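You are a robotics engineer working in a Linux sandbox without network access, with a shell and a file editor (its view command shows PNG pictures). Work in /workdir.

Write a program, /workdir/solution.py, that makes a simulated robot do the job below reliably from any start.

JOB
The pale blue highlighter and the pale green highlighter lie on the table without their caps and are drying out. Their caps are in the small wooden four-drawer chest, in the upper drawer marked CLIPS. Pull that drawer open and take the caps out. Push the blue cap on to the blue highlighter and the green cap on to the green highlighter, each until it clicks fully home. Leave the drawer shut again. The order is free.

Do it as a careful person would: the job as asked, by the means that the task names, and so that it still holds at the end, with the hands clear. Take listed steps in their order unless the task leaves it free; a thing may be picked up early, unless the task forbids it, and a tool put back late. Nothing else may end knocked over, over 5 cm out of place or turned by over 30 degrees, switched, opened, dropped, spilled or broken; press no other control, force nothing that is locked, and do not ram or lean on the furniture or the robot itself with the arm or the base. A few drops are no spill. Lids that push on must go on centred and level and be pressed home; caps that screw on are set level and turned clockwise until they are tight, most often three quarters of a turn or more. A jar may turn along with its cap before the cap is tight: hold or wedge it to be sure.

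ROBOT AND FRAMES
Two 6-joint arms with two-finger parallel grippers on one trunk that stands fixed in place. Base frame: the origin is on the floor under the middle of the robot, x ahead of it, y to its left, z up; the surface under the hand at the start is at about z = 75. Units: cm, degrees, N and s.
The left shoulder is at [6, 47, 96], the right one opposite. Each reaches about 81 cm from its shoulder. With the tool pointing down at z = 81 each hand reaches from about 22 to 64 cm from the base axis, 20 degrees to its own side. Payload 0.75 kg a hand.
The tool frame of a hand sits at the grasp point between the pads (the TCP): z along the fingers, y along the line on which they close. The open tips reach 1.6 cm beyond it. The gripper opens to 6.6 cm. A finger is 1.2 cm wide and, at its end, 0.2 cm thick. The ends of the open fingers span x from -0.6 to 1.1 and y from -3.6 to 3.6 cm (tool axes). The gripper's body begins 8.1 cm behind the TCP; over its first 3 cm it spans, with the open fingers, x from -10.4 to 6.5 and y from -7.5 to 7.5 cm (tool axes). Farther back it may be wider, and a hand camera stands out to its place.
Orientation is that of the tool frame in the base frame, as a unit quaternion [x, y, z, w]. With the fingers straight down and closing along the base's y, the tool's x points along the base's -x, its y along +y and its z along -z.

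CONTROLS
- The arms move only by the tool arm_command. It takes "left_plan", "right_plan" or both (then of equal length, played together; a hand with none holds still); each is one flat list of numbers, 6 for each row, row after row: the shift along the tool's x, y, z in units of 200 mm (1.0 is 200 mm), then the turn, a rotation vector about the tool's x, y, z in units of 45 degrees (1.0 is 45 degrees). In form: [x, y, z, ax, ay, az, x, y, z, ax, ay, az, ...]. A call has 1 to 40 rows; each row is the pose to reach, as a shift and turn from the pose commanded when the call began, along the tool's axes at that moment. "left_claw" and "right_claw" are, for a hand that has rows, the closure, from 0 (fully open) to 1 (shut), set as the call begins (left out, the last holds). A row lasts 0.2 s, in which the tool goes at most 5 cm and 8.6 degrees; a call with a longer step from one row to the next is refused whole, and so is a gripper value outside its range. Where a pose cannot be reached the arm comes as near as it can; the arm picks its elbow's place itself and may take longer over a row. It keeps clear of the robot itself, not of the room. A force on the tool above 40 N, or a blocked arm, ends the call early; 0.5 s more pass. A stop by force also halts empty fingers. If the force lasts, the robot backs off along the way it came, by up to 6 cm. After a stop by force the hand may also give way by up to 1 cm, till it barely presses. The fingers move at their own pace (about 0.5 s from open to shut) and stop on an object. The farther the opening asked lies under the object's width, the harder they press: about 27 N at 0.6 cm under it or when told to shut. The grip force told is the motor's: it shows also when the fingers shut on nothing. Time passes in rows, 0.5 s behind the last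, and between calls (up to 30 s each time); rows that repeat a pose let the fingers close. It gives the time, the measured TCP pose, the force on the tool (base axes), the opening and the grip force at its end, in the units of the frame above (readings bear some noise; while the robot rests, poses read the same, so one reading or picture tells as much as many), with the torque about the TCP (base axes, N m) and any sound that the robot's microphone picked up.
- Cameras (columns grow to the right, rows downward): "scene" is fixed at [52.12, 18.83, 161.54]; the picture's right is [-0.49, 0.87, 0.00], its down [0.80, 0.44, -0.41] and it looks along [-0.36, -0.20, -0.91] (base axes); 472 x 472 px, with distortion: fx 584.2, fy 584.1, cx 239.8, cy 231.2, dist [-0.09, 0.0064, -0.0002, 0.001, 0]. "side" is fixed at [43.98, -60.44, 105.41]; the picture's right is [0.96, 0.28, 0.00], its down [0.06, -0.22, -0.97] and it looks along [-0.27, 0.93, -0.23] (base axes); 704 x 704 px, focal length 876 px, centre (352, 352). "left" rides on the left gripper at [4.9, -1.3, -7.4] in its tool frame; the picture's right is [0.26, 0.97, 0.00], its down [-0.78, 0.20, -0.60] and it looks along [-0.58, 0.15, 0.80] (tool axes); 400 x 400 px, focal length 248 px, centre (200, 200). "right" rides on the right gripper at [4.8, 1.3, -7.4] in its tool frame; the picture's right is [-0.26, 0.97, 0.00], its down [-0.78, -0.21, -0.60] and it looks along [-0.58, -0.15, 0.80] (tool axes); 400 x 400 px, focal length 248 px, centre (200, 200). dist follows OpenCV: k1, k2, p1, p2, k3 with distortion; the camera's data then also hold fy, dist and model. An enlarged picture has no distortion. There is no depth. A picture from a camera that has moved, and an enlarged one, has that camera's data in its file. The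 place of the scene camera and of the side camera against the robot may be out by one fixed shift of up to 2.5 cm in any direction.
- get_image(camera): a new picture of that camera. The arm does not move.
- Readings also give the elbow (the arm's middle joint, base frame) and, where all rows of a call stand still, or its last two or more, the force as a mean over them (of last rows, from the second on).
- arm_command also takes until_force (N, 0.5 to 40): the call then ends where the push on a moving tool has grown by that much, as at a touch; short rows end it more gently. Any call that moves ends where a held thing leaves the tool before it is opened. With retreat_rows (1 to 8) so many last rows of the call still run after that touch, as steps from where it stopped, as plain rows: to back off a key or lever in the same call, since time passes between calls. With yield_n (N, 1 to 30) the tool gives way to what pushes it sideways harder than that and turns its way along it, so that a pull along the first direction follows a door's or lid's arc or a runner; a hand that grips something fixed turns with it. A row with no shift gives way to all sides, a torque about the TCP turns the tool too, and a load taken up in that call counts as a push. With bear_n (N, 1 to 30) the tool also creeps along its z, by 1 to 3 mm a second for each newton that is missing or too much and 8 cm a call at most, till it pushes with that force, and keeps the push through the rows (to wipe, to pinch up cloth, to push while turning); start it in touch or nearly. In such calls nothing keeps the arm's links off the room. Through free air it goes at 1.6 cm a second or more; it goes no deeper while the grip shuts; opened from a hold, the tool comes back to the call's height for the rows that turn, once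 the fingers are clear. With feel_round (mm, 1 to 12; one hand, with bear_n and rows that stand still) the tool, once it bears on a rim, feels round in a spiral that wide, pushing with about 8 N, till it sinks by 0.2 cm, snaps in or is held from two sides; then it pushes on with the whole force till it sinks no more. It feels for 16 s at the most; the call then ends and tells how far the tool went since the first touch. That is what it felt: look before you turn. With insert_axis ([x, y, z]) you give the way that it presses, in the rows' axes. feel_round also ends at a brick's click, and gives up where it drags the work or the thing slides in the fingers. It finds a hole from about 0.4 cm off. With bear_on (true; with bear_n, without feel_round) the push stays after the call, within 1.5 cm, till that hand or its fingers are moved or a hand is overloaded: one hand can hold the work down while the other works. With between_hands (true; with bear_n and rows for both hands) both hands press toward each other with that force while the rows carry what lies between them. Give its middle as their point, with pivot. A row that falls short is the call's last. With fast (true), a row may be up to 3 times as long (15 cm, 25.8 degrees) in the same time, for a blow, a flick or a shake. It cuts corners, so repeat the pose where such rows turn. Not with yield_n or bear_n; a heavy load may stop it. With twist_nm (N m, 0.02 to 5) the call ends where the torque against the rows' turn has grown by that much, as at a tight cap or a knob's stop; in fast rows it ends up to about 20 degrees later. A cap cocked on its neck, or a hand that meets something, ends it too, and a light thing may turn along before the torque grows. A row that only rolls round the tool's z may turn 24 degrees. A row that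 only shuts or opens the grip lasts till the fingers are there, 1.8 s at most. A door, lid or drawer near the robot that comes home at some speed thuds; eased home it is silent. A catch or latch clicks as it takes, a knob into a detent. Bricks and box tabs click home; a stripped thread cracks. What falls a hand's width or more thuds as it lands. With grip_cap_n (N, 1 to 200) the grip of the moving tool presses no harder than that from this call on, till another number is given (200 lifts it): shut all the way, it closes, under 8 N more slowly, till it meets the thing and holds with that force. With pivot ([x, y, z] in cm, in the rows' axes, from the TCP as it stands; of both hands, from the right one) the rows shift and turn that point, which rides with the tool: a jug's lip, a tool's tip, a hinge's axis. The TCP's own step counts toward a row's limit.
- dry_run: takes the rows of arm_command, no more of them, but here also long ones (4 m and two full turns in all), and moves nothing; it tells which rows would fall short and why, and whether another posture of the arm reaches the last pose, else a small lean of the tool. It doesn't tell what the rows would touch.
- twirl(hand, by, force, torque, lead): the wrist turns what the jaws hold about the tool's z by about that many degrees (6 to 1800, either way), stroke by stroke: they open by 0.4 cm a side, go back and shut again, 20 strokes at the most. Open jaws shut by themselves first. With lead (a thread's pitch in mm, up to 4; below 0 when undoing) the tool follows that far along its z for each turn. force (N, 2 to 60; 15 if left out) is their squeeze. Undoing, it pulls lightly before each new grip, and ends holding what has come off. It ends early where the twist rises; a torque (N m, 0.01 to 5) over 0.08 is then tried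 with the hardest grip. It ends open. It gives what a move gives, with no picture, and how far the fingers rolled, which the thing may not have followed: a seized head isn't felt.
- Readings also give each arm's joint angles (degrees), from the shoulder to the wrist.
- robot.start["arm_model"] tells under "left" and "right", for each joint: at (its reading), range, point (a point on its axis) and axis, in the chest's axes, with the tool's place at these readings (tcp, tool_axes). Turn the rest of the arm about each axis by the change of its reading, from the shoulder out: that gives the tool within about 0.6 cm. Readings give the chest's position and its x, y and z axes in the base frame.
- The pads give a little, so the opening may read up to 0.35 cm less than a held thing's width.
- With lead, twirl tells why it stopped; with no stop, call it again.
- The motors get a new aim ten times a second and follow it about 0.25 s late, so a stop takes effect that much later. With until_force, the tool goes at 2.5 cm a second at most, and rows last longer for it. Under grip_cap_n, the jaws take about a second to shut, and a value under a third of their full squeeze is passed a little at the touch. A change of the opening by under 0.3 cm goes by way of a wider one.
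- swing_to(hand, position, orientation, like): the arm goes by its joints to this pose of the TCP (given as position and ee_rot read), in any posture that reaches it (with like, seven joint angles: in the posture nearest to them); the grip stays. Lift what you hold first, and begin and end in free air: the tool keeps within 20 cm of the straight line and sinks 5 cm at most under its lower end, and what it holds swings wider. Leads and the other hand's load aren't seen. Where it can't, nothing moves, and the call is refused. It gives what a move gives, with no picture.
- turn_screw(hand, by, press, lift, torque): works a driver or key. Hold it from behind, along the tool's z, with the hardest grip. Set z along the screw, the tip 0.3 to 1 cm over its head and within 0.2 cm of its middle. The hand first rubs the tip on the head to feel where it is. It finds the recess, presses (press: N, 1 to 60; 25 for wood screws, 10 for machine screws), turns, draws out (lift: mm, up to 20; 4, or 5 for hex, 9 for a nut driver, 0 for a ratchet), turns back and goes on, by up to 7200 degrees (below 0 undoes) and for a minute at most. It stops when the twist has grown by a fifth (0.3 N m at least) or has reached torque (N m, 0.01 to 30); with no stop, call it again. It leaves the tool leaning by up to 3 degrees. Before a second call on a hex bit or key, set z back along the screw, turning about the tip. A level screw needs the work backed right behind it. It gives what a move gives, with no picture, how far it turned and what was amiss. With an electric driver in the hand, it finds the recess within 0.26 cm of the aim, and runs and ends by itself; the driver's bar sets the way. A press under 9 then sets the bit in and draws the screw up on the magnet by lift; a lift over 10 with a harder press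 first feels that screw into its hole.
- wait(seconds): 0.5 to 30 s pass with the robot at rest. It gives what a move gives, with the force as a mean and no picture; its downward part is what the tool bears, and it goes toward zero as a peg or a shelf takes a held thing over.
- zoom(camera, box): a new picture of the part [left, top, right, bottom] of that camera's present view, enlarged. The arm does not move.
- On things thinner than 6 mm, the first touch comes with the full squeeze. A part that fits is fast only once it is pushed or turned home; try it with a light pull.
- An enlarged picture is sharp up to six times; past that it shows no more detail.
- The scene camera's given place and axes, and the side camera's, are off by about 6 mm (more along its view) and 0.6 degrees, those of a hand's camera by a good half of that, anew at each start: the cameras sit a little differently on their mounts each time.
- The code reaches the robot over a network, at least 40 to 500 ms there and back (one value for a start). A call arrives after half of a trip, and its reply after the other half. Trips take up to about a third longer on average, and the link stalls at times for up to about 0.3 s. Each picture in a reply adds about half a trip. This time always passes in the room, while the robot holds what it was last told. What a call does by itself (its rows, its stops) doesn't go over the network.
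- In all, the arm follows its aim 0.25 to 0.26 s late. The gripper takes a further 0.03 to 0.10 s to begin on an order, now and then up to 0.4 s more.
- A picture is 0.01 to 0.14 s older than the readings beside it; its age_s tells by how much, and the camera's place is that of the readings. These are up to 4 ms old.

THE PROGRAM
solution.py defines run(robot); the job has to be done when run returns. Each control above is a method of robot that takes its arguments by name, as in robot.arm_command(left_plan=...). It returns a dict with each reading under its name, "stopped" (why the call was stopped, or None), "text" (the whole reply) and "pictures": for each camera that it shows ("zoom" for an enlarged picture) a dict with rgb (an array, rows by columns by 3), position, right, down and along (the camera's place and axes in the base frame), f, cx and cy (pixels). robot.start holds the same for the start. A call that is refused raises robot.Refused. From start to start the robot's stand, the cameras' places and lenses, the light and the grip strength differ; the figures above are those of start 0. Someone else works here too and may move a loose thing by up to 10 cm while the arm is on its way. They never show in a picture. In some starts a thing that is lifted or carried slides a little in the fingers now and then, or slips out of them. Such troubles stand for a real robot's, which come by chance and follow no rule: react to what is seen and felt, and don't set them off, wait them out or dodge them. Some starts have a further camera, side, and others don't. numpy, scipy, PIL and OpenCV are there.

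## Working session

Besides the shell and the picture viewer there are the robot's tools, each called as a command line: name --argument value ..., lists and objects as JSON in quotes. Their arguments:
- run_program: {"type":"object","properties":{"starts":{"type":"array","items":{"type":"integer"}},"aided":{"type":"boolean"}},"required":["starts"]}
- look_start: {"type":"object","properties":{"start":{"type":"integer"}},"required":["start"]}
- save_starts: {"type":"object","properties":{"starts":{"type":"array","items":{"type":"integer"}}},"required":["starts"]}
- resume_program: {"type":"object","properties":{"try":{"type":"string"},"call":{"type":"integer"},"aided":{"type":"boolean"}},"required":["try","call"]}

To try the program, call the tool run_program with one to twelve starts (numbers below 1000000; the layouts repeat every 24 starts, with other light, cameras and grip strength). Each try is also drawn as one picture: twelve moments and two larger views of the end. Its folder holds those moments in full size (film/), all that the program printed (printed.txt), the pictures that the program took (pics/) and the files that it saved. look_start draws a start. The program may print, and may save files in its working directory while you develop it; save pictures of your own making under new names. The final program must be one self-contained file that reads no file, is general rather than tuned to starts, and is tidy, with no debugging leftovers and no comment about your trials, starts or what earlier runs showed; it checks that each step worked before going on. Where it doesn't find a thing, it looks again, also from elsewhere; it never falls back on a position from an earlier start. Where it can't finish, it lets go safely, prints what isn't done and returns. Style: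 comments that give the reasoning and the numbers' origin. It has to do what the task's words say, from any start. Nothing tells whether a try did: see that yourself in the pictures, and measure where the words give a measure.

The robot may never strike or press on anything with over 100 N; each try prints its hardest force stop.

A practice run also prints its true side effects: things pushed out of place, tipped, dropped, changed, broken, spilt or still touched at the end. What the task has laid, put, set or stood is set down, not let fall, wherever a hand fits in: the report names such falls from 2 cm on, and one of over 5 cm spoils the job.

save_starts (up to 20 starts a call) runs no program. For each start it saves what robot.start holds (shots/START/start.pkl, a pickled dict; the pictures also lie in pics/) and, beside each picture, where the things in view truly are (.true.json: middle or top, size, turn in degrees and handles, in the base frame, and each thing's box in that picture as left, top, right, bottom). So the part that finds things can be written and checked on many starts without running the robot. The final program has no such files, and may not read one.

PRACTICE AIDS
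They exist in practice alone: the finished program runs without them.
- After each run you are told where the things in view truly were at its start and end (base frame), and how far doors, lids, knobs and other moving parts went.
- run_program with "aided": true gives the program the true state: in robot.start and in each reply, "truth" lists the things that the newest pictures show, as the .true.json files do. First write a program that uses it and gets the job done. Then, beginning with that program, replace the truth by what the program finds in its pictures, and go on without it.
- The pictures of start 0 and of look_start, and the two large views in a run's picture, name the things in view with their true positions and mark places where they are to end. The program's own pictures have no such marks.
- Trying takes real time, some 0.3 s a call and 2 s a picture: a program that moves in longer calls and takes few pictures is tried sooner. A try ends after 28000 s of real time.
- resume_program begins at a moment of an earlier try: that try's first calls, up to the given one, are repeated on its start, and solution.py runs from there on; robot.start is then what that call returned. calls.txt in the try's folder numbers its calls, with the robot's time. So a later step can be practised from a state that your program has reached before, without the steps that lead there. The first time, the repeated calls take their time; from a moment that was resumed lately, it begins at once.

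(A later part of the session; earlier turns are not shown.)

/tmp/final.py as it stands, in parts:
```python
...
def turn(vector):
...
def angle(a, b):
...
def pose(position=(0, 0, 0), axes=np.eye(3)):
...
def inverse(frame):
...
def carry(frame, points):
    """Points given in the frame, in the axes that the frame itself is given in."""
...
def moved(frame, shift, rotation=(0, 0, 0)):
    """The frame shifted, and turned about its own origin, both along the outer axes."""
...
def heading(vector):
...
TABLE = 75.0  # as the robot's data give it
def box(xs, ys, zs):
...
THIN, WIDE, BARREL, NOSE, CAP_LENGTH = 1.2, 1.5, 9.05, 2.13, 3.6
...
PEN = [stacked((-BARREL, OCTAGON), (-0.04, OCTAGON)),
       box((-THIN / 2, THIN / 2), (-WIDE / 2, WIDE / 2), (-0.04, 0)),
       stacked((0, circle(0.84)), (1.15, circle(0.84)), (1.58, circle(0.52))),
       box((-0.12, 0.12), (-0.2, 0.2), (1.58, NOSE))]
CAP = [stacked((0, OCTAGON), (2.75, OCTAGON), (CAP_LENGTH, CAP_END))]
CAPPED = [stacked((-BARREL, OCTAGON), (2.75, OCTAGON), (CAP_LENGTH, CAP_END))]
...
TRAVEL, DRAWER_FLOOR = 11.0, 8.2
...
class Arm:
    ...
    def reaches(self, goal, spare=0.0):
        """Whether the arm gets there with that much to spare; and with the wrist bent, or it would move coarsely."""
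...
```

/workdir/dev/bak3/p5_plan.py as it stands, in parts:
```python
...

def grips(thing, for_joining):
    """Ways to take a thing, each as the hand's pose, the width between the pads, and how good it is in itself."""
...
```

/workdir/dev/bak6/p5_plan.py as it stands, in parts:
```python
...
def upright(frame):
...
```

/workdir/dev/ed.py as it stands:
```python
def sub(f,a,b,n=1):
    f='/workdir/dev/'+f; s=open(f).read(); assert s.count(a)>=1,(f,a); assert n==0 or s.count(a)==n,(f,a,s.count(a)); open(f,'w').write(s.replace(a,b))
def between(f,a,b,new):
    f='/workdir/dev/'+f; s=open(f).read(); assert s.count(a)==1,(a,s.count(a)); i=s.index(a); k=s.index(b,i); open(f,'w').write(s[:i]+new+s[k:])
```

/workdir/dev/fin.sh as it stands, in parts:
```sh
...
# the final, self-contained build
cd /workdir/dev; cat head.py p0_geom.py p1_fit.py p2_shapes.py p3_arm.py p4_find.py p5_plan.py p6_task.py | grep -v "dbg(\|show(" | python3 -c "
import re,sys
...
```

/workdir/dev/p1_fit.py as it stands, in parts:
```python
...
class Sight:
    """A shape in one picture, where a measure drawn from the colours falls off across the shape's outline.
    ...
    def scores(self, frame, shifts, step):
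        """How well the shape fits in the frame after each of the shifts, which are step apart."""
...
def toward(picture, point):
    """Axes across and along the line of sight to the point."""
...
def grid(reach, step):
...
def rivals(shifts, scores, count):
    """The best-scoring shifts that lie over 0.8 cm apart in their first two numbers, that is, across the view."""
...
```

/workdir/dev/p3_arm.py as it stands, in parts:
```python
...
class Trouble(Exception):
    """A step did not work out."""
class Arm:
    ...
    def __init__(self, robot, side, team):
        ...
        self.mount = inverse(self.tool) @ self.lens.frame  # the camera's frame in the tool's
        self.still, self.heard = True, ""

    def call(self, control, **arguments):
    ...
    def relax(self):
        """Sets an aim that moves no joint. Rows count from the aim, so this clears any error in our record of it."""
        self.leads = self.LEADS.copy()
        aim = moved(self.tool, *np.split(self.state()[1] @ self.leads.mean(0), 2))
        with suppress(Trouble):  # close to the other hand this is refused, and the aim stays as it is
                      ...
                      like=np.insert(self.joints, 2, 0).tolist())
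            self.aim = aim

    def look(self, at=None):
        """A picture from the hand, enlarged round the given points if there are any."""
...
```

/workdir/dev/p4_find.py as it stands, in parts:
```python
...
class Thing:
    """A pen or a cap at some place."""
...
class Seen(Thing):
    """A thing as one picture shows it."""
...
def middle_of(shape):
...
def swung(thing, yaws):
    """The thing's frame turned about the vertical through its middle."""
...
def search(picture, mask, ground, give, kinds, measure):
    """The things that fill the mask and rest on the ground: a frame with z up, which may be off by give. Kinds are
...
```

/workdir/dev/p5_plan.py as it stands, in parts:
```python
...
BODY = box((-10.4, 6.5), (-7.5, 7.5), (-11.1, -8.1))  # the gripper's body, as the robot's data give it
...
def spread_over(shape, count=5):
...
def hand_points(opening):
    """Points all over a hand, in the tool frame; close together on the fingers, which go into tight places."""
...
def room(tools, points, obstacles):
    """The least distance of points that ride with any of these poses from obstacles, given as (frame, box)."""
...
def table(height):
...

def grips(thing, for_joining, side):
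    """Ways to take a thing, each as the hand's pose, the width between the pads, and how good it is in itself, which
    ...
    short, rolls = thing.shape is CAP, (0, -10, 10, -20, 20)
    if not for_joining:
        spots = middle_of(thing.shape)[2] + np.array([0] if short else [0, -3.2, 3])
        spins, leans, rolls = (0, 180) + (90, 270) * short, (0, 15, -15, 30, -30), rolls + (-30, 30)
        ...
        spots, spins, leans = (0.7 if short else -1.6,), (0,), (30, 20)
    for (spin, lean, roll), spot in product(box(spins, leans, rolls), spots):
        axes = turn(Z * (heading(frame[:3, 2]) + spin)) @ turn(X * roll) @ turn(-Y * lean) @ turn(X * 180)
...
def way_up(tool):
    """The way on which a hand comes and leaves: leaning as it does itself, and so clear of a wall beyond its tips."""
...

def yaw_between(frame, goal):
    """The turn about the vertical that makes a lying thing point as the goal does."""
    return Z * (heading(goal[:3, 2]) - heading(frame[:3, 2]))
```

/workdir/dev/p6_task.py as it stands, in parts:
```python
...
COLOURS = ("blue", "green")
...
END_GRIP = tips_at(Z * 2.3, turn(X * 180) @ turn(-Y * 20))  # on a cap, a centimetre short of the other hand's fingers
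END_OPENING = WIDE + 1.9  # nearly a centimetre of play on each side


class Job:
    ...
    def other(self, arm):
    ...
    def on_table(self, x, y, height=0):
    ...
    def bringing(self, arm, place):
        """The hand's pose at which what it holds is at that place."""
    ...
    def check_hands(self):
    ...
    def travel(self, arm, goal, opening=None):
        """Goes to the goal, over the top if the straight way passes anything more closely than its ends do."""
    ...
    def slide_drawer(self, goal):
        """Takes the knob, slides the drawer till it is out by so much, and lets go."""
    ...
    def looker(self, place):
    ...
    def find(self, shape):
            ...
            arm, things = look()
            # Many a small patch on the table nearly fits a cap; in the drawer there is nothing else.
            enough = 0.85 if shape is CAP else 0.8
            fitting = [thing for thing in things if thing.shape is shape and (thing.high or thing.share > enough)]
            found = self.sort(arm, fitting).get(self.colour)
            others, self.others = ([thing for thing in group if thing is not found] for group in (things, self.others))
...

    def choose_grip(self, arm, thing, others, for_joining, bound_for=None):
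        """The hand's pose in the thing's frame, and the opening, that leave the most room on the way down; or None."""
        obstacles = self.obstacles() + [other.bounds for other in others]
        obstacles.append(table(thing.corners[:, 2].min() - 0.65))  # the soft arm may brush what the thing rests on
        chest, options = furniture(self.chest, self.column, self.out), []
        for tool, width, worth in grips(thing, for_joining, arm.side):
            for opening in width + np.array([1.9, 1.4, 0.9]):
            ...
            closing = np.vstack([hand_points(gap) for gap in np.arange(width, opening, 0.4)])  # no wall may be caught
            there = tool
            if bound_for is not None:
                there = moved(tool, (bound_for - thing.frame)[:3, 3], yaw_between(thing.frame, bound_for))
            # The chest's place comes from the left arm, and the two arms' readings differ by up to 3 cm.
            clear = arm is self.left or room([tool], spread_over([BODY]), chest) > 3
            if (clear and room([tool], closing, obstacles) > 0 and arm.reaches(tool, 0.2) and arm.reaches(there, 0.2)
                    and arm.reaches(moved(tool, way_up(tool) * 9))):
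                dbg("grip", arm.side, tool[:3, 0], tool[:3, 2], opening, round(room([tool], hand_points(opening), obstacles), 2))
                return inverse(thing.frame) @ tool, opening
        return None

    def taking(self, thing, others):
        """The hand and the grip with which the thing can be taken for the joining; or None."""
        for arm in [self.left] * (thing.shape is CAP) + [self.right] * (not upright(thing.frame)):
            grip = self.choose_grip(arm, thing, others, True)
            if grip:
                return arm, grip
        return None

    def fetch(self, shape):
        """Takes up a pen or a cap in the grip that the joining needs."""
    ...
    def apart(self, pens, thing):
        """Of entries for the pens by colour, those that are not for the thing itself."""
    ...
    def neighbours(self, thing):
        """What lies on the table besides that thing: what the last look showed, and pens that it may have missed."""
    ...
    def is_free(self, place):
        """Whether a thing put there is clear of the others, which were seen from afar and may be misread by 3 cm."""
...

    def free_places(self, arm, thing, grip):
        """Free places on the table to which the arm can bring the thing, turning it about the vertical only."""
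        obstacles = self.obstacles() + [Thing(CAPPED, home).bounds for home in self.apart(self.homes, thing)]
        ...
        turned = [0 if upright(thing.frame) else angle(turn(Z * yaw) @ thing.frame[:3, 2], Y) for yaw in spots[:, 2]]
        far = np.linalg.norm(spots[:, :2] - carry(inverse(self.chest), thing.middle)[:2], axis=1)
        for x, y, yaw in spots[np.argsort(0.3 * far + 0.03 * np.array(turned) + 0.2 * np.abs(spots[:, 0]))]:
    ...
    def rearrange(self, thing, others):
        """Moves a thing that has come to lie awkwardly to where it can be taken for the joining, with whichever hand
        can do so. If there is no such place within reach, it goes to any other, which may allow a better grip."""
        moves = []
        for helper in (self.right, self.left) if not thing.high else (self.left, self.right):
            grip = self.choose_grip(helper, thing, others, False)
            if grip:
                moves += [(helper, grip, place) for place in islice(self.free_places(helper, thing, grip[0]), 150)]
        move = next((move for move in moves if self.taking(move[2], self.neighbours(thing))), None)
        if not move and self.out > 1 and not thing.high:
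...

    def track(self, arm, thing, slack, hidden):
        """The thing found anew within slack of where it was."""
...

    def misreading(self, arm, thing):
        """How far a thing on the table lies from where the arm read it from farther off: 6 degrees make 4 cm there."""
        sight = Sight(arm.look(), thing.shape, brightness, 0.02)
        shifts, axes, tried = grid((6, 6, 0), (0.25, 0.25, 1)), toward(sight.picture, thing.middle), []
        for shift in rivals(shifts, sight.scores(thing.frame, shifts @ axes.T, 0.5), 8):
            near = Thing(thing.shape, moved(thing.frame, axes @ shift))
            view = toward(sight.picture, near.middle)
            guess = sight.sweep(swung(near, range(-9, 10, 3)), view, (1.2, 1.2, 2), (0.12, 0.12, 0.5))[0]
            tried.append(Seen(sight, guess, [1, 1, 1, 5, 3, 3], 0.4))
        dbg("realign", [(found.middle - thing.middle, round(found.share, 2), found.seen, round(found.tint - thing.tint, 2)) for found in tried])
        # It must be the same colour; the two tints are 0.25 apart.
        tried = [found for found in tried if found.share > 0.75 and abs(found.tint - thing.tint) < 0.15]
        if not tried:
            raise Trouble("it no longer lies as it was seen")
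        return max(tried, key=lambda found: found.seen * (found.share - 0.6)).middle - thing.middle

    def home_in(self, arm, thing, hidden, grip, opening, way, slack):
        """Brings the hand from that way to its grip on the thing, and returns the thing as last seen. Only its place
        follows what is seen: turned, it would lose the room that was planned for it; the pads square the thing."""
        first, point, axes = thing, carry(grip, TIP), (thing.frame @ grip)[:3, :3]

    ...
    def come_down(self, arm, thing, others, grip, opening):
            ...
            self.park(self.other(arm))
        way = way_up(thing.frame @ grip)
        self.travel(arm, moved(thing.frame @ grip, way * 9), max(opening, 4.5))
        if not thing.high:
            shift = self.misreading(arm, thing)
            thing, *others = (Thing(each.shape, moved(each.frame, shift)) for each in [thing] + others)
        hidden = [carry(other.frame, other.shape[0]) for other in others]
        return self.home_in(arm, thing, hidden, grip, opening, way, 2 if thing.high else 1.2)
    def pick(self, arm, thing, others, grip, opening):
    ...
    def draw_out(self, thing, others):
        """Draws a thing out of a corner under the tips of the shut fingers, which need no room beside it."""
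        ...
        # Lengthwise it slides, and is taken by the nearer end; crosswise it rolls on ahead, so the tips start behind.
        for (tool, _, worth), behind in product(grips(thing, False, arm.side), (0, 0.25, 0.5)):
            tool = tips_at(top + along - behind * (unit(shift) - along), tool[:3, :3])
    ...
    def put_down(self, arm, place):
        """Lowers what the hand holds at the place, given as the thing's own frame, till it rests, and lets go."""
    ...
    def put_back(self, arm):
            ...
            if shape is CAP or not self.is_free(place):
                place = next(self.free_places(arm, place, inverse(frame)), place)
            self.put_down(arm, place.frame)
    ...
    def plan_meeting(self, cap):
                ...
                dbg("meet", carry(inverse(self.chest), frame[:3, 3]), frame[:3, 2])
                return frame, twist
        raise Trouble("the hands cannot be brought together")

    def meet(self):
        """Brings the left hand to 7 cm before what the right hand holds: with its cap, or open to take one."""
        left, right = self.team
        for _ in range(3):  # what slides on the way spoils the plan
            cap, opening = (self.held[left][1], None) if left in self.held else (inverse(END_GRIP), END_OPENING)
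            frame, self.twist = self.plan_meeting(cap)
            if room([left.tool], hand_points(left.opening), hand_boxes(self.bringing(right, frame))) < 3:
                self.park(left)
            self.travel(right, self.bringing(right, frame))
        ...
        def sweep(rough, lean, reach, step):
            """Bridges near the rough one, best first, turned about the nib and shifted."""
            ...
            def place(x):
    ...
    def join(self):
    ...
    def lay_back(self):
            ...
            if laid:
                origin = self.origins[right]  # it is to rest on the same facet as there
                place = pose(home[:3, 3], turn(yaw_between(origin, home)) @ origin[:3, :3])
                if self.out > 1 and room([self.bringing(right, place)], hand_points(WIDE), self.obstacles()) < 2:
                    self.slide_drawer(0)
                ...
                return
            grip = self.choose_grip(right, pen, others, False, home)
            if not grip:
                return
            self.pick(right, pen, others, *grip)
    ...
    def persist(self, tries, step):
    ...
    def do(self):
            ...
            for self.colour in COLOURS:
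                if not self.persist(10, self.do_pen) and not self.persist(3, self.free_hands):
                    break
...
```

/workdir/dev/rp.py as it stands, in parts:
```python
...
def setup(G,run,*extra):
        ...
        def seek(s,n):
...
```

```bash
cd /workdir/dev && python3 - <<'E'
from ed import *
# 1: the side on which a pen rests
between('p6_task.py','    def misreading(self, arm, thing):','    def home_in(','''    def misreading(self, arm, thing):
        """How far a thing on the table lies from where the arm read it from farther off (6 degrees make 4 cm there),
        and how it is rolled: a pen may have fallen on its narrow side, and would then seem 3 cm farther than it is."""
        sight = Sight(arm.look(), thing.shape, brightness, 0.02)
        shifts, axes, tried = grid((6, 6, 0), (0.25, 0.25, 1)), toward(sight.picture, thing.middle), []
        rolls = [pose(axes=turn(Z * roll)) for roll in ((0,) if thing.shape is CAP else (0, 90))]
        for shift, roll in product(rivals(shifts, sight.scores(thing.frame, shifts @ axes.T, 0.5), 8), rolls):
            near = Thing(thing.shape, moved(thing.frame, axes @ shift) @ roll)
            view = toward(sight.picture, near.middle)
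            guess = sight.sweep(swung(near, range(-9, 10, 3)), view, (1.2, 1.2, 2), (0.12, 0.12, 0.5))[0]
            found = Seen(sight, guess, [1, 1, 1, 5, 3, 3], 0.4)
            if found.share > 0.75 and abs(found.tint - thing.tint) < 0.15:  # the two colours' tints are 0.25 apart
                shift = found.middle - thing.middle
                tried.append((found.seen * (found.share - 0.6) - abs(shift[2]), shift, roll))
        dbg("realign", [(round(score, 1), shift, round(heading(roll[:3, 0]))) for score, shift, roll in sorted(tried, key=lambda entry: -entry[0])[:1]], len(tried))
        if not tried:
            raise Trouble("it no longer lies as it was seen")
        return max(tried, key=lambda entry: entry[0])[1:]

''')
sub('p6_task.py','''            shift = self.misreading(arm, thing)
            thing, *others = (Thing(each.shape, moved(each.frame, shift)) for each in [thing] + others)
''','''            shift, roll = self.misreading(arm, thing)
            thing, grip = Thing(thing.shape, moved(thing.frame, shift) @ roll), inverse(roll) @ grip
            others = [Thing(other.shape, moved(other.frame, shift)) for other in others]
''')
# 2: only the right hand takes what lies
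sub('p5_plan.py','def grips(thing, for_joining, side):','def grips(thing, for_joining):')
between('p5_plan.py','    if not for_joining:\n','    for (spin, lean, roll), spot in','''    if for_joining:
        spots, spins, leans = (0.7 if short else -1.6,), (0,), (30, 20)
    else:
        spots = middle_of(thing.shape)[2] + np.array([0] if short else [0, -3.2, 3])
        spins, leans, rolls = (0, 180) + (90, 270) * short, (0, 15, -15, 30, -30), rolls + (-30, 30)
''')
sub('p6_task.py','grips(thing, for_joining, arm.side)','grips(thing, for_joining)')
sub('p6_task.py','grips(thing, False, arm.side)','grips(thing, False)')
between('p6_task.py','    def taking(self, thing, others):','    def fetch(','''    def taking(self, thing, others):
        """The hand and the grip with which the thing can be taken for the joining; or None. The left hand needs a
        cap by its closed end, so one that lies is taken by the right hand and passed over."""
        arm = self.left if upright(thing.frame) else self.right
        grip = self.choose_grip(arm, thing, others, True)
        return grip and (arm, grip)

''')
# 3: stations where both arms reach
sub('p6_task.py','''    def free_places(self, arm, thing, grip):
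        """Free places on the table to which the arm can bring the thing, turning it about the vertical only."""''','''    def free_places(self, arm, thing, grip, near):
        """Free places near a point, to which the arm can bring the thing while turning it about the vertical only."""''')
sub('p6_task.py','carry(inverse(self.chest), thing.middle)[:2], axis=1)','carry(inverse(self.chest), near)[:2], axis=1)')
sub('p6_task.py','''        moves = []
        for helper in (self.right, self.left) if not thing.high else (self.left, self.right):
            grip = self.choose_grip(helper, thing, others, False)
            if grip:
                moves += [(helper, grip, place) for place in islice(self.free_places(helper, thing, grip[0]), 150)]
''','''        moves, near = [], SHARED if thing.shape is CAP else thing.middle
        for helper in (self.right, self.left) if not thing.high else (self.left, self.right):
            grip = self.choose_grip(helper, thing, others, False)
            places = islice(self.free_places(helper, thing, grip[0], near), 150) if grip else []
            moves += [(helper, grip, place) for place in places]
''')
sub('p6_task.py','self.free_places(arm, place, inverse(frame))','self.free_places(arm, place, inverse(frame), place.middle)')
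sub('p6_task.py','''END_OPENING = WIDE + 1.9  # nearly a centimetre of play on each side
''','''END_OPENING = WIDE + 1.9  # nearly a centimetre of play on each side
SHARED = np.array([33, -6, TABLE])  # both arms reach here, and the right one with some choice of grips
''')
# 4: a cap where one was put
sub('p6_task.py','''            # Many a small patch on the table nearly fits a cap; in the drawer there is nothing else.
            enough = 0.85 if shape is CAP else 0.8
            fitting = [thing for thing in things if thing.shape is shape and (thing.high or thing.share > enough)]
''','''            # Many a small patch on the table nearly fits a cap, so a poor fit counts only where one is expected.
            fitting = [thing for thing in things if thing.shape is shape
                       and (thing.high or thing.share > (0.85 if shape is CAP else 0.8)
                            or shape is CAP and last is not None and np.linalg.norm(thing.middle - last) < 5)]
''')
# 5: new grips
sub('p6_task.py','''                return frame, twist
        raise Trouble("the hands cannot be brought together")''','''                return frame, twist
        self.ready.clear()  # so that all is taken anew
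        raise Trouble("the hands cannot be brought together")''')
sub('p6_task.py','''        left, right = self.team
        self.check_hands()
        while self.colour not in self.capped:
''','''        left, right = self.team
        self.check_hands()
        if self.setbacks % 4 == 3:  # the grips themselves may be at fault
            self.ready.clear()
        while self.colour not in self.capped:
''')
sub('p6_task.py','self.persist(10, self.do_pen)','self.persist(11, self.do_pen)')
# 6: no sinking
sub('p3_arm.py','''        self.still, self.heard = True, ""
''','''        self.still, self.heard, self.relaxed = True, "", None
''')
sub('p3_arm.py','''        self.leads = self.LEADS.copy()
        aim = moved(''','''        if self.aim is self.relaxed:  # each time the arm may sink a little
            return
        self.leads = self.LEADS.copy()
        aim = moved(''')
sub('p3_arm.py','''            self.aim = aim

    def look''','''            self.aim = self.relaxed = aim

    def look''')
E
sed -n '/^def grips/,/^def way_up/p' p5_plan.py
cat > t81.py <<'E'
# how many moves until a lying cap can be taken by the right hand (planning only)
import sys,re,time
from rp import *
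G=globals()
rng=np.random.default_rng(int(sys.argv[1]))
for name in sys.argv[2:]:
    j,rb,log=setup(G,name); G['dbg']=lambda *a:None
    txt=open(f'/workdir/runs/{name}/dbg.txt').read()
    n=int(re.search(r'\[(\d+) t=\d+\] cap \[',txt)[1]); rb.seek(n); j.held={}; j.colour='blue'
    pens=[(np.array(m[1].split(),float),np.array(m[2].split(),float)) for m in re.finditer(r'table right 4 False \[(.*?)\] \[(.*?)\]',txt)][:2]
    pens=[Thing(PEN,pose(p,turn(Z*heading(a))@turn(Y*90))@pose(-middle_of(PEN))) for p,a in pens]
    j.pens=dict(zip(COLOURS,pens)); j.others=[]
    print(name,'chest',j.chest[:2,3].round(),[p.middle[:2].round() for p in pens])
    for k in range(8):
        j.out=10.9; j.setbacks=1
        if k<3: mid=carry(j.drawer,(rng.uniform(3,8.5),rng.uniform(-3,3),DRAWER_FLOOR+.6))
        else: mid=j.on_table(rng.uniform(-12,-3),rng.uniform(-32,8),.6)
        thing=Thing(CAP,pose(mid,turn(Z*rng.uniform(0,360))@turn(Y*90))@pose(-middle_of(CAP)))
        story=[f'{carry(inverse(j.chest),mid).round()} {heading(thing.frame[:3,2]):.0f}']; t0=time.time()
        for step in range(6):
            others=[] if thing.high else pens
            if not thing.high and j.looker(thing.middle) is j.left: j.out=0
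            if j.taking(thing,others): story.append('TAKE'); break
            got=[]
            j.pick=lambda arm,*a: (got.append(arm.side),j.held.update({arm:(CAP,inverse(a[2]))}))
            j.put_down=lambda arm,place:(got.append(place),j.held.clear())
            def sd(g): j.out=0; story.append('shut')
            j.slide_drawer=sd; j.draw_out=lambda *a: story.append('DRAW')
            j.rearrange(thing,others)
            if story[-1]=='DRAW': break
            if got:
                f=got[1]; m=carry(f,middle_of(CAP)); story.append(f'{got[0]}->{m[:2].round()} {heading(f[:3,2]):.0f}')
                thing=Thing(CAP,pose(m+np.r_[rng.normal(0,1,2),0],turn(Z*rng.normal(0,5)))@pose(-m)@f)
        print('  ',' | '.join(story),f'({time.time()-t0:.0f}s)',flush=True)
E
(timeout 550 python3 t81.py 1 037_start200 037_start201 037_start202 > /tmp/a.txt 2>&1 &) ; timeout 550 python3 t81.py 2 037_start203 037_start204 038_start214 > /tmp/b.txt 2>&1; sleep 15; cat /tmp/a.txt /tmp/b.txt
```

```text
def grips(thing, for_joining):
    """Ways to take a thing, each as the hand's pose, the width between the pads, and how good it is in itself, which
    is reckoned in cm of room that it is worth."""
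    frame = thing.frame
    if upright(frame):
        for spin, lean, roll in box(range(0, 360, 90), (20, 15, 25), (0, -6, 6, -10, 10, -14, 14, -18, 18)):
            axes = frame[:3, :3] @ turn(X * 180 * (frame[2, 2] > 0)) @ turn(Z * spin)
            # Held a little off its middle, a cap close to a wall leaves the fingers more room. So does a roll, but
            # then the pads swing the cap's foot over the floor as they shut.
            tool = tips_at(thing.middle + 0.15 * axes[:, 0], axes @ turn(X * roll) @ turn(-Y * lean))
            worth = 0.2 * tool[1, 0] - 0.2 * (spin % 180 > 0) - 0.02 * abs(roll) - 0.004 * abs(lean - 20)
            yield tool, THIN if spin % 180 else WIDE, worth
        return
    # For the joining, the end that is to meet the other hand goes to the camera's side of the fingers, where it can
    # be seen, and the hand leans away from it, so that the two cameras stay apart.
    short, rolls = thing.shape is CAP, (0, -10, 10, -20, 20)
    if for_joining:
        spots, spins, leans = (0.7 if short else -1.6,), (0,), (30, 20)
    else:
        spots = middle_of(thing.shape)[2] + np.array([0] if short else [0, -3.2, 3])
        spins, leans, rolls = (0, 180) + (90, 270) * short, (0, 15, -15, 30, -30), rolls + (-30, 30)
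    for (spin, lean, roll), spot in product(box(spins, leans, rolls), spots):
        axes = turn(Z * (heading(frame[:3, 2]) + spin)) @ turn(X * roll) @ turn(-Y * lean) @ turn(X * 180)
        worth = -0.01 * abs(roll) - 0.004 * abs(lean - leans[0]) - 0.3 * (spin % 180 > 0) - 0.05 * abs(spot - spots[0])
        yield tips_at(carry(frame, Z * spot) - Z * 0.3, axes), CAP_LENGTH if spin % 180 == 90 else WIDE, worth


def way_up(tool):
037_start200 chest [38. 11.] [array([ 43., -14.]), array([ 32., -14.])]
   [-5. -3.  9.] 52 | DRAW (3s)
   [-3. -7.  9.] 152 | DRAW (3s)
   [-3. -7.  9.] -162 | left->[27. 31.] 18 | left->[27. 10.] 81 | left->[27. 19.] 78 | left->[29. 28.] 77 | left->[29. 31.] -103 | left->[29. 31.] -128 (136s)
   [-10. -26.  -0.] -11 | right->[ 39. -25.] 79 | TAKE (11s)
   [-5. -7.  0.] -30 | DRAW (3s)
   [-12. -11.   0.] 165 | left->[27. -5.] 105 | TAKE (18s)
   [ -7. -22.  -0.] -58 | shut | DRAW (5s)
   [ -7. -12.   0.] -89 | right->[ 28. -11.] 91 | TAKE (20s)
037_start201 chest [36. 17.] [array([33., -9.]), array([43., -9.])]
   [-4. -8.  9.] -71 | left->[26. 28.] -101 | left->[32.  2.] 73 | TAKE (33s)
   [-6. -9.  9.] -128 | DRAW (2s)
   [-4. -4.  9.] 101 | DRAW (14s)
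037_start203 chest [32. 17.] [array([38., -9.]), array([28., -9.])]
   [-6. -7.  9.] -67 | DRAW (3s)
   [-7. -5.  9.] -98 | DRAW (2s)
   [-7. -9.  9.] 99 | DRAW (2s)
   [ -6. -10.   0.] 54 | DRAW (3s)
   [-8. -5.  0.] 152 | DRAW (3s)
   [-6.  7.  1.] -114 | DRAW (3s)
   [ -8. -25.  -0.] 125 | shut | DRAW (6s)
   [-7.  4.  1.] -81 | DRAW (3s)
037_start204 chest [44. 18.] [array([39., -8.]), array([49., -9.])]
   [-6. -4.  9.] 170 | left->[32. -9.] 80 | TAKE (19s)
   [-7. -4.  9.] -115 | DRAW (3s)
   [-3. -5.  9.] 146 | DRAW (3s)
   [-7. -8.  1.] -50 | left->[35.  3.] 40 | TAKE (21s)
   [ -5. -12.   1.] -111 | left->[32. -9.] 159 | TAKE (19s)
   [-11. -30.   1.] -107 | right->[32. -6.] 103 | TAKE (24s)
   [-9.  7.  0.] -147 | left->[32. -6.] 93 | TAKE (20s)
   [-10. -25.   1.] -143 | right->[32. -9.] 97 | TAKE (26s)
038_start214 chest [44. 18.] [array([ 49., -10.]), array([ 39., -11.])]
   [-7. -6.  9.] 176 | left->[31. -5.] 176 | TAKE (17s)
   [-4. -6.  9.] -138 | DRAW (2s)
   [-5. -3.  9.] 82 | left->[34.  1.] 82 | TAKE (17s)
   [-9.  5.  0.] -78 | left->[31.  1.] 72 | TAKE (19s)
   [ -4. -28.   2.] 21 | TAKE (0s)
   [ -3. -14.   1.] 115 | shut | left->[40.  0.] 85 | TAKE (22s)
   [ -7. -32.   2.] 53 | TAKE (0s)
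   [-10. -14.   1.] 109 | shut | TAKE (3s)
```

```bash
cd /workdir/dev && python3 - <<'E'
from ed import *
between('p6_task.py','    def choose_grip(','        obstacles = self.obstacles() + [other.bounds for other in others]\n        obstacles.append','''    def good_grips(self, arm, thing, others, for_joining):
        """The grips that leave room on the way down, best first: each the hand's pose in the thing's frame, and the
        opening."""
''')
between('p6_task.py','''            there = tool
''','    def taking(','''            # The chest's place comes from the left arm, and the two arms' readings differ by up to 3 cm.
            clear = arm is self.left or room([tool], spread_over([BODY]), chest) > 3
            if (clear and room([tool], closing, obstacles) > 0 and arm.reaches(tool, 0.2)
                    and arm.reaches(moved(tool, way_up(tool) * 9))):
                yield inverse(thing.frame) @ tool, opening

''')
sub('p6_task.py','''        grip = self.choose_grip(arm, thing, others, True)
        return grip and (arm, grip)
''','''        return next(((arm, grip) for grip in self.good_grips(arm, thing, others, True)), None)
''')
between('p6_task.py','    def free_places(','    def track(','''    def free_places(self, thing, near):
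        """Free places on the table for the thing, which is turned about the vertical only; first those near a point."""
        obstacles = self.obstacles() + [Thing(CAPPED, home).bounds for home in self.apart(self.homes, thing)]
        height = thing.middle[2] - thing.corners[:, 2].min()
        # The table is bare to the right of the chest and before it, where its edge is 16 cm away.
        spots = box((-11, -8.5, -5, -2.5, 0, 3, 6, 9), range(-42, 22, 3), range(0, 360, 30))
        spots = spots[(spots[:, 0] < -6) | (spots[:, 1] < -14)]
        turned = [0 if upright(thing.frame) else angle(turn(Z * yaw) @ thing.frame[:3, 2], Y) for yaw in spots[:, 2]]
        far = np.linalg.norm(spots[:, :2] - carry(inverse(self.chest), near)[:2], axis=1)
        for x, y, yaw in spots[np.argsort(0.3 * far + 0.03 * np.array(turned) + 0.2 * np.abs(spots[:, 0]))]:
            frame = pose(self.on_table(x, y, height), turn(Z * yaw)) @ pose(-thing.middle) @ thing.frame
            place = Thing(thing.shape, frame)
            if self.is_free(place) and room([frame], spread_over(thing.shape), obstacles) > 2.5:
                yield place

    def gets_to(self, arm, tool):
        return room([tool], hand_points(4), self.obstacles()) > 1 and arm.reaches(tool, 0.2)

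    def rearrange(self, thing, others):
        """Moves a thing that has come to lie awkwardly to where it can be taken for the joining, with whichever hand
        can do so. If there is no such place within reach, it goes to any other, which may allow a better grip."""
        holds = [(arm, grip) for arm in ((self.left, self.right) if thing.high else (self.right, self.left))
                 for grip in islice(self.good_grips(arm, thing, others, False), 20)]
        places = list(islice(self.free_places(thing, SHARED if thing.shape is CAP else thing.middle), 300))

        def first_move(places):
            return next(((arm, grip, place) for place in places for arm, grip in holds
                         if self.gets_to(arm, place.frame @ grip[0])), None)

        good = (place for place in places if self.taking(place, self.neighbours(thing)))
        move = holds and first_move(islice(good, 30))
        dbg("rearrange", len(holds), bool(move))
        if not move and self.out > 1 and not thing.high:
            self.slide_drawer(0)  # it may be the drawer that is in the way
            return
        move = move or first_move(self.chance.permutation(places))
        if move:
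            arm, grip, place = move
            dbg("station", arm.side, carry(inverse(self.chest), place.middle), place.frame[:3, 2])
            self.pick(arm, thing, others, *grip)
            self.put_down(arm, place.frame @ grip[0] @ self.held[arm][1])
        else:
            self.draw_out(thing, others)

''')
sub('p6_task.py','''                place = next(self.free_places(arm, place, inverse(frame), place.middle), place)
''','''                places = self.free_places(place, place.middle)
                place = next((free for free in places if self.gets_to(arm, self.bringing(arm, free.frame))), place)
''')
sub('p6_task.py','''                origin = self.origins[right]  # it is to rest on the same facet as there
                place = pose(home[:3, 3], turn(yaw_between(origin, home)) @ origin[:3, :3])
''','''                place = laid_like(self.origins[right], home)
''')
sub('p6_task.py','''            grip = self.choose_grip(right, pen, others, False, home)
            if not grip:
''','''            grip = next((grip for grip in self.good_grips(right, pen, others, False)
                         if right.reaches(laid_like(pen.frame, home) @ grip[0], 0.2)), None)
            if not grip:
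''')
between('p5_plan.py','def yaw_between(','    return Z * (heading','XXXX')
s=open('p5_plan.py').read(); i=s.index('XXXX')
open('p5_plan.py','w').write(s[:i]+'''def laid_like(frame, goal):
    """The frame of a lying thing once it is at the goal's place and points as that does, resting on the same facet."""
    return pose(goal[:3, 3], turn(Z * (heading(goal[:3, 2]) - heading(frame[:3, 2]))) @ frame[:3, :3])
''')
sub('p6_task.py','''        way = way_up(thing.frame @ grip)
        self.travel(arm, moved(''','''        way = way_up(thing.frame @ grip)
        dbg("grip", arm.side, (thing.frame @ grip)[:3, 0], (thing.frame @ grip)[:3, 2], opening)
        self.travel(arm, moved(''')
E
grep -n "yaw_between\|choose_grip" p*.py; tail -8 p5_plan.py
(timeout 570 python3 t81.py 1 037_start200 037_start201 037_start202 > /tmp/a.txt 2>&1 &) ; timeout 570 python3 t81.py 2 037_start203 037_start204 038_start214 > /tmp/b.txt 2>&1; sleep 5; cat /tmp/a.txt /tmp/b.txt
```

```text
    across = across * np.sign(across[1])
    middle = carry(frame, Z * carry(inverse(frame), TIP)[2])
    return pose(middle * (1, 0, 1), turn(unit(np.cross(across, Y) + 1e-9) * angle(across, Y))) @ pose(-middle) @ frame


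def laid_like(frame, goal):
    """The frame of a lying thing once it is at the goal's place and points as that does, resting on the same facet."""
    return pose(goal[:3, 3], turn(Z * (heading(goal[:3, 2]) - heading(frame[:3, 2]))) @ frame[:3, :3])
037_start200 chest [38. 11.] [array([ 43., -14.]), array([ 32., -14.])]
   [-5. -3.  9.] 52 | DRAW (4s)
   [-3. -7.  9.] 152 | DRAW (4s)
   [-3. -7.  9.] -162 | DRAW (61s)
   [-12.  -2.   1.] -166 | left->[27.  4.] -166 | right->[ 36. -22.] 71 | TAKE (66s)
   [-10. -22.  -0.] -90 | right->[ 28. -14.] 90 | TAKE (9s)
   [-10.  -1.   1.] 76 | left->[26. -8.] 76 | right->[ 38. -13.] 80 | TAKE (42s)
   [ -6. -25.   0.] 143 | shut | DRAW (9s)
037_start202 chest [39. 22.] [array([32., -5.]), array([42., -5.])]
   [-8. -8.  9.] 152 | DRAW (4s)
   [-7. -5.  9.] 137 | DRAW (4s)
   [-4. -5.  9.] 155 | DRAW (4s)
   [-4. -7.  0.] -68 | left->[29. 10.] 22 | right->[37.  1.] 77 | TAKE (30s)
   [-11. -22.   1.] -85 | left->[37.  1.] 95 | TAKE (9s)
   [-8. -5.  1.] 164 | left->[37.  1.] 74 | TAKE (7s)
   [ -9. -14.   1.] 132 | shut | TAKE (5s)
   [-11. -24.   1.] 102 | right->[37.  1.] 72 | TAKE (9s)
037_start203 chest [32. 17.] [array([38., -9.]), array([28., -9.])]
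   [-6. -7.  9.] -67 | DRAW (4s)
   [-7. -5.  9.] -98 | DRAW (4s)
   [-7. -9.  9.] 99 | DRAW (4s)
   [ -6. -10.   0.] 54 | DRAW (4s)
   [-8. -5.  0.] 152 | DRAW (4s)
   [-6.  7.  1.] -114 | DRAW (4s)
   [ -8. -25.  -0.] 125 | shut | DRAW (9s)
   [-7.  4.  1.] -81 | DRAW (5s)
037_start204 chest [44. 18.] [array([39., -8.]), array([49., -9.])]
   [-6. -4.  9.] 170 | left->[32. -9.] 80 | TAKE (4s)
   [-7. -4.  9.] -115 | DRAW (4s)
   [-3. -5.  9.] 146 | DRAW (4s)
   [-7. -8.  1.] -50 | left->[32. -9.] 130 | TAKE (18s)
   [ -5. -12.   1.] -111 | left->[32. -6.] 99 | TAKE (5s)
   [-11. -30.   1.] -107 | right->[32. -6.] 103 | TAKE (14s)
   [-9.  7.  0.] -147 | left->[32. -6.] 93 | TAKE (6s)
   [-10. -25.   1.] -143 | right->[32. -6.] 97 | TAKE (10s)
038_start214 chest [44. 18.] [array([ 49., -10.]), array([ 39., -11.])]
   [-7. -6.  9.] 176 | left->[30. -8.] 56 | TAKE (8s)
   [-4. -6.  9.] -138 | DRAW (3s)
   [-5. -3.  9.] 82 | left->[34.  1.] 82 | TAKE (7s)
   [-9.  5.  0.] -78 | left->[34. -2.] 72 | TAKE (11s)
   [ -4. -28.   2.] 21 | TAKE (0s)
   [ -3. -14.   1.] 115 | shut | left->[33. -5.] 85 | TAKE (7s)
   [ -7. -32.   2.] 53 | TAKE (0s)
   [-10. -14.   1.] 109 | shut | TAKE (3s)
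```

```bash
cd /workdir/dev && pkill -f t81.py; python3 - <<'E'
from ed import *
sub('p6_task.py','''        places = list(islice(self.free_places(thing, SHARED if thing.shape is CAP else thing.middle), 300))
''','''        places = list(self.free_places(thing, SHARED if thing.shape is CAP else thing.middle))
''')
sub('p6_task.py','for place in places if self.taking(place','for place in places[:300] if self.taking(place')
sub('p6_task.py','first_move(self.chance.permutation(places))','first_move(self.chance.permutation(places)[:200])')
sub('t81.py',"j.draw_out=lambda *a: story.append('DRAW')",'''
            class Drawn(Exception): pass
            def catch(*a):
                if a[0]=='draw': raise Drawn(a[1])
            G['dbg']=catch''')
sub('t81.py','''            j.rearrange(thing,others)
            if story[-1]=='DRAW': break
''','''            try: j.rearrange(thing,others)
            except Drawn as e:
                s=e.args[0]; story.append(f'draw{s[:2].round()}'); thing=Thing(CAP,moved(thing.frame,s*0.9))
            except Trouble as e: story.append('DEAD'); break
''')
sub('t81.py','range(8):','range(6):')
E
(timeout 570 python3 t81.py 1 037_start200 037_start202 037_start201 > /tmp/c.txt 2>&1 &) ; timeout 570 python3 t81.py 2 037_start203 037_start204 038_start214 > /tmp/d.txt 2>&1; sleep 5; cat /tmp/c.txt /tmp/d.txt
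```

```text
037_start200 chest [38. 11.] [array([ 43., -14.]), array([ 32., -14.])]
   [-5. -3.  9.] 52 | draw[-0. -3.] | DEAD (8s)
   [-3. -7.  9.] 152 | DEAD (4s)
   [-3. -7.  9.] -162 | left->[29. 31.] 78 | left->[30. -2.] 111 | TAKE (22s)
   [ -8. -27.  -0.] 145 | shut | draw[-3.  0.] | TAKE (8s)
   [-10. -22.  -0.] -90 | right->[ 28. -14.] 90 | TAKE (9s)
   [-3. -3.  0.] -165 | draw[-3.  0.] | DEAD (9s)
037_start202 chest [39. 22.] [array([32., -5.]), array([42., -5.])]
   [-6. -8.  9.] -11 | left->[30. 37.] 79 | left->[37.  1.] 74 | TAKE (15s)
   [-8. -6.  9.] 165 | draw[3. 0.] | draw[-2. -2.] | draw[2. 2.] | draw[-2. -2.] | draw[2. 2.] | draw[-2. -2.] (24s)
   [-8. -5.  9.] -53 | DEAD (4s)
   [ -7. -22.   1.] -58 | right->[ 41. -16.] 92 | TAKE (6s)
   [-11.   1.   1.] -114 | left->[30. 43.] -114 | left->[37.  1.] 100 | TAKE (19s)
   [-4.  3.  0.] 170 | draw[-3.  0.] | left->[ 36. -14.] 80 | TAKE (9s)
037_start201 chest [36. 17.] [array([33., -9.]), array([43., -9.])]
   [-4. -4.  9.] 101 | left->[24. 28.] -79 | left->[32.  2.] 105 | TAKE (23s)
   [-3. -7.  9.] -148 | draw[-3.  1.] | draw[ 2. -2.] | draw[-2.  2.] | draw[ 2. -2.] | draw[-2.  2.] | draw[ 2. -2.] (23s)
   [-8. -5.  9.] -29 | DEAD (4s)
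   [-5.  3.  1.] -122 | DEAD (4s)
   [-10.  -1.   1.] 76 | left->[26. -8.] 76 | right->[ 38. -13.] 80 | TAKE (11s)
   [ -6. -25.   0.] 143 | shut | draw[-3.  1.] | TAKE (8s)
037_start203 chest [32. 17.] [array([38., -9.]), array([28., -9.])]
   [-6. -7.  9.] -67 | draw[2. 2.] | draw[-2. -2.] | draw[2. 2.] | draw[-2. -2.] | draw[2. 2.] | draw[-2. -2.] (54s)
   [-7. -5.  9.] -98 | draw[ 3. -1.] | draw[-2.  2.] | draw[ 2. -2.] | draw[-2.  2.] | draw[ 2. -2.] | left->[23. 37.] 22 (92s)
   [-4. -6.  9.] 54 | DEAD (4s)
   [-8. -5.  0.] 152 | DEAD (4s)
   [-6.  7.  1.] -114 | DEAD (4s)
   [ -8. -25.  -0.] 125 | shut | draw[-2. -2.] | TAKE (8s)
037_start204 chest [44. 18.] [array([39., -8.]), array([49., -9.])]
   [-5. -4.  9.] -81 | draw[-0. -3.] | left->[32. -6.] 99 | TAKE (8s)
   [-4. -8.  9.] 38 | draw[-1.  3.] | draw[ 2. -2.] | DEAD (11s)
   [-7. -4.  9.] -115 | draw[ 2. -3.] | left->[36. 39.] 125 | left->[32. -6.] 96 | TAKE (22s)
   [-8.  4.  0.] -139 | left->[32. -6.] 101 | TAKE (5s)
   [ -9. -11.   1.] 78 | TAKE (0s)
   [-11. -30.   1.] -107 | right->[32. -6.] 103 | TAKE (10s)
038_start214 chest [44. 18.] [array([ 49., -10.]), array([ 39., -11.])]
   [-6. -3.  9.] -147 | draw[-0. -3.] | draw[ 2. -2.] | draw[-2.  2.] | DEAD (16s)
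   [-4. -7.  9.] 71 | left->[33. -5.] 71 | TAKE (4s)
   [-8. -4.  9.] 36 | DEAD (4s)
   [ -8. -12.   1.] -137 | right->[33. -5.] 103 | TAKE (4s)
   [-7. -7.  1.] -178 | left->[33. -5.] 92 | TAKE (5s)
   [ -7. -30.   2.] 107 | TAKE (0s)
```

```bash
cd /workdir/dev && cat > t82.py <<'E'
# map of where a lying cap in the drawer can be gripped, and why not
import sys,re,time
from rp import *
G=globals()
name=sys.argv[1]
j,rb,log=setup(G,name); G['dbg']=lambda *a:None
txt=open(f'/workdir/runs/{name}/dbg.txt').read()
n=int(re.search(r'\[(\d+) t=\d+\] cap \[',txt)[1]); rb.seek(n); j.held={}; j.colour='blue'; j.out=10.9; j.setbacks=1
arm=j.left
for x,y in ((3,0),(5.5,0),(8,0),(5.5,2.5),(5.5,-2.5),(3,2.5),(8,-2.5)):
  row=[]
  for yaw in (0,30,60,90,120,150):
    mid=carry(j.drawer,(x,y,DRAWER_FLOOR+.6))
    thing=Thing(CAP,pose(mid,turn(Z*yaw)@turn(Y*90))@pose(-middle_of(CAP)))
    obstacles=j.obstacles()+[table(thing.corners[:,2].min()-.65)]
    a=b=0; best=-9
    for tool,width,worth in grips(thing,False):
        free=room([moved(tool,way_up(tool)*up) for up in (0,1.5,3,6)],hand_points(width+.9),obstacles); best=max(best,free)
        if free>.25:
            a+=1
            if b<1 and arm.reaches(tool,.2) and arm.reaches(moved(tool,way_up(tool)*9)): b+=1
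    row.append(f'{a:2d}/{b} {best:5.2f}')
  print((x,y),' | '.join(row),flush=True)
E
(python3 t82.py 037_start203 > /tmp/c.txt 2>&1 &); python3 t82.py 038_start214; sleep 20; cat /tmp/c.txt; grep -n "def hand_axes" -A6 p0_geom.py
```

```text
(3, 0)  0/0 -0.09 |  0/0 -0.29 |  0/0 -0.29 |  0/0 -0.12 |  0/0 -0.26 |  0/0 -0.28
(5.5, 0)  2/1  0.44 |  0/0 -0.01 |  0/0 -0.16 |  1/1  0.26 |  0/0 -0.14 |  1/1  0.32
(8, 0)  2/1  0.62 |  0/0  0.09 |  1/1  0.44 |  6/1  0.48 |  0/0  0.13 |  0/0  0.04
(5.5, 2.5)  1/1  0.37 |  0/0  0.09 |  0/0 -0.16 |  0/0  0.18 |  0/0 -0.19 |  0/0  0.09
(5.5, -2.5)  0/0  0.18 |  0/0 -0.17 |  0/0 -0.16 |  0/0  0.18 |  0/0 -0.18 |  0/0  0.14
(3, 2.5)  0/0  0.14 |  0/0 -0.29 |  0/0 -0.30 |  0/0 -0.16 |  0/0 -0.26 |  0/0 -0.25
(8, -2.5)  0/0  0.07 |  0/0 -0.04 |  1/1  0.34 |  2/1  0.42 |  0/0  0.13 |  1/1  0.31
(3, 0)  0/0  0.21 |  0/0 -0.28 |  0/0 -0.28 |  0/0  0.15 |  0/0 -0.29 |  0/0 -0.28
(5.5, 0)  4/1  0.79 |  1/1  0.39 |  0/0  0.07 |  5/1  0.81 |  0/0  0.13 |  1/1  0.32
(8, 0)  4/1  0.52 |  1/1  0.54 |  1/1  0.41 | 10/1  0.42 |  2/1  0.49 |  1/1  0.48
(5.5, 2.5)  0/0  0.10 |  0/0 -0.17 |  0/0 -0.06 |  2/1  0.75 |  0/0 -0.13 |  0/0 -0.19
(5.5, -2.5)  2/1  0.35 |  0/0 -0.10 |  0/0 -0.18 |  1/1  0.67 |  0/0 -0.01 |  0/0 -0.18
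(3, 2.5)  0/0 -0.12 |  0/0 -0.20 |  0/0 -0.28 |  0/0 -0.19 |  0/0 -0.20 |  0/0 -0.28
(8, -2.5)  1/1  0.33 |  0/0 -0.15 |  0/0 -0.08 |  3/1  0.39 |  1/0  0.35 |  1/1  0.28
74:def hand_axes(yaw, lean):
75-    """Fingers down and closing along y, then leant with the tips forward, then turned about the vertical."""
76-    return turn(Z * yaw) @ turn(-Y * lean) @ np.diag([-1.0, 1.0, -1.0])
77-
```

```bash
cd /workdir && cmp solution.py dev/final_036.py && echo "solution.py is still the verified build"; pgrep -fa "t8[0-9].py"; cd dev; for f in head p3_arm p5_plan p6_task; do diff bak7/$f.py $f.py | grep -c '^[<>]'; done
cat > t83.py <<'E'
# which obstacle and which part of the hand limit the room
import sys,re
from rp import *
G=globals()
name=sys.argv[1]
j,rb,log=setup(G,name); G['dbg']=lambda *a:None
txt=open(f'/workdir/runs/{name}/dbg.txt').read()
n=int(re.search(r'\[(\d+) t=\d+\] cap \[',txt)[1]); rb.seek(n); j.held={}; j.colour='blue'; j.out=10.9; j.setbacks=1
names='stand chest lowknobs top1 top2 front knob under wallR wallL floor'.split()
for x,y in ((3,0),(5.5,0),(5.5,2.5),(8,-2.5)):
  for yaw in (0,30,60,90):
    mid=carry(j.drawer,(x,y,DRAWER_FLOOR+.6))
    thing=Thing(CAP,pose(mid,turn(Z*(yaw+heading(j.chest[:3,0])))@turn(Y*90))@pose(-middle_of(CAP)))
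    obstacles=j.obstacles()+[table(thing.corners[:,2].min()-.65)]
    res=[]
    for tool,width,worth in grips(thing,False):
        tools=[moved(tool,way_up(tool)*up) for up in (0,1.5,3,6)]; P=hand_points(width+.9)
        res.append((room(tools,P,obstacles),tool,tools,P,width))
    free,tool,tools,P,width=max(res,key=lambda r:r[0])
    per=[room(tools,P,[o]) for o in obstacles]; ks=np.argsort(per)[:3]
    pt=min(P,key=lambda p:room(tools,[p],[obstacles[ks[0]]]))
    print((x,y),yaw,round(free,2),'w',width,'x',(inverse(j.chest)@tool)[:3,0].round(1),'z',(inverse(j.chest)@tool)[:3,2].round(1),[(names[k],round(float(per[k]),2)) for k in ks],pt.round(1))
E
python3 t83.py 037_start203
```

```text
solution.py is still the verified build
0
6
16
120
(3, 0) 0 0.4 w 1.5 x [-1.  0. -0.] z [ 0.  0. -1.] [('front', 0.4), ('under', 0.84), ('top1', 0.89)] [ 2.2 -3.8 -4.4]
(3, 0) 30 -0.28 w 1.5 x [0.9 0.4 0.3] z [ 0.1  0.4 -0.9] [('front', -0.28), ('wallR', -0.2), ('under', 0.29)] [-0.7 -2.1 -0.1]
(3, 0) 60 -0.26 w 3.6 x [ 0.9 -0.5  0. ] z [ 0.3  0.5 -0.8] [('front', -0.26), ('floor', -0.25), ('wallR', -0.19)] [-0.7  3.2 -0.1]
(3, 0) 90 0.27 w 3.6 x [-1.  0. -0.] z [ 0.  0. -1.] [('wallR', 0.27), ('front', 0.4), ('wallL', 0.61)] [ 2.  -4.7 -3.6]
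(5.5, 0) 0 0.81 w 1.5 x [ 1. -0.  0.] z [ 0.  0. -1.] [('chest', 0.81), ('under', 0.84), ('floor', 0.95)] [ 7.   3.  -5.6]
(5.5, 0) 30 0.42 w 1.5 x [0.9 0.5 0. ] z [ 0.  0. -1.] [('top1', 0.42), ('front', 0.44), ('wallR', 0.55)] [ 7.   3.  -5.6]
(5.5, 0) 60 0.08 w 1.5 x [0.5 0.9 0. ] z [ 0.  0. -1.] [('front', 0.08), ('top2', 0.46), ('under', 0.86)] [-2.3 -3.8 -4.4]
(5.5, 0) 90 0.83 w 1.5 x [0. 1. 0.] z [ 0.  0. -1.] [('top1', 0.83), ('under', 0.84), ('front', 0.89)] [-3.6  7.5 -8.1]
(5.5, 2.5) 0 0.27 w 1.5 x [-1.   0.1 -0.3] z [ 0.3  0.4 -0.9] [('under', 0.27), ('front', 0.28), ('floor', 0.37)] [ 0.9 -1.3  1.6]
(5.5, 2.5) 30 -0.15 w 1.5 x [0.9 0.5 0. ] z [ 0.  0. -1.] [('wallL', -0.15), ('top1', 0.42), ('front', 0.44)] [ 1.5 -2.7 -1.2]
(5.5, 2.5) 60 -0.19 w 3.6 x [ 0.9 -0.5  0. ] z [ 0.  0. -1.] [('wallL', -0.19), ('front', -0.04), ('top1', 0.42)] [-1.1 -2.5 -1.2]
(5.5, 2.5) 90 0.72 w 1.5 x [0. 1. 0.] z [ 0.  0. -1.] [('top1', 0.72), ('under', 0.84), ('front', 0.89)] [-7.   7.5 -8.1]
(8, -2.5) 0 0.34 w 1.5 x [1.  0.1 0.3] z [ 0.3 -0.3 -0.9] [('under', 0.34), ('floor', 0.37), ('wallR', 0.51)] [-0.1 -1.3  1.6]
(8, -2.5) 30 -0.06 w 1.5 x [0.9 0.5 0. ] z [ 0.3 -0.4 -0.9] [('top1', -0.06), ('chest', 0.06), ('wallL', 0.08)] [ 7.   3.  -5.6]
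(8, -2.5) 60 -0.06 w 1.5 x [0.5 0.9 0. ] z [ 0.3 -0.1 -0.9] [('wallR', -0.06), ('front', 0.39), ('under', 0.4)] [-1.5  3.2 -2.5]
(8, -2.5) 90 0.39 w 1.5 x [-0. -1. -0.] z [ 0.2  0.  -1. ] [('chest', 0.39), ('under', 0.61), ('wallR', 0.67)] [-2.  -3.6 -3.4]
```

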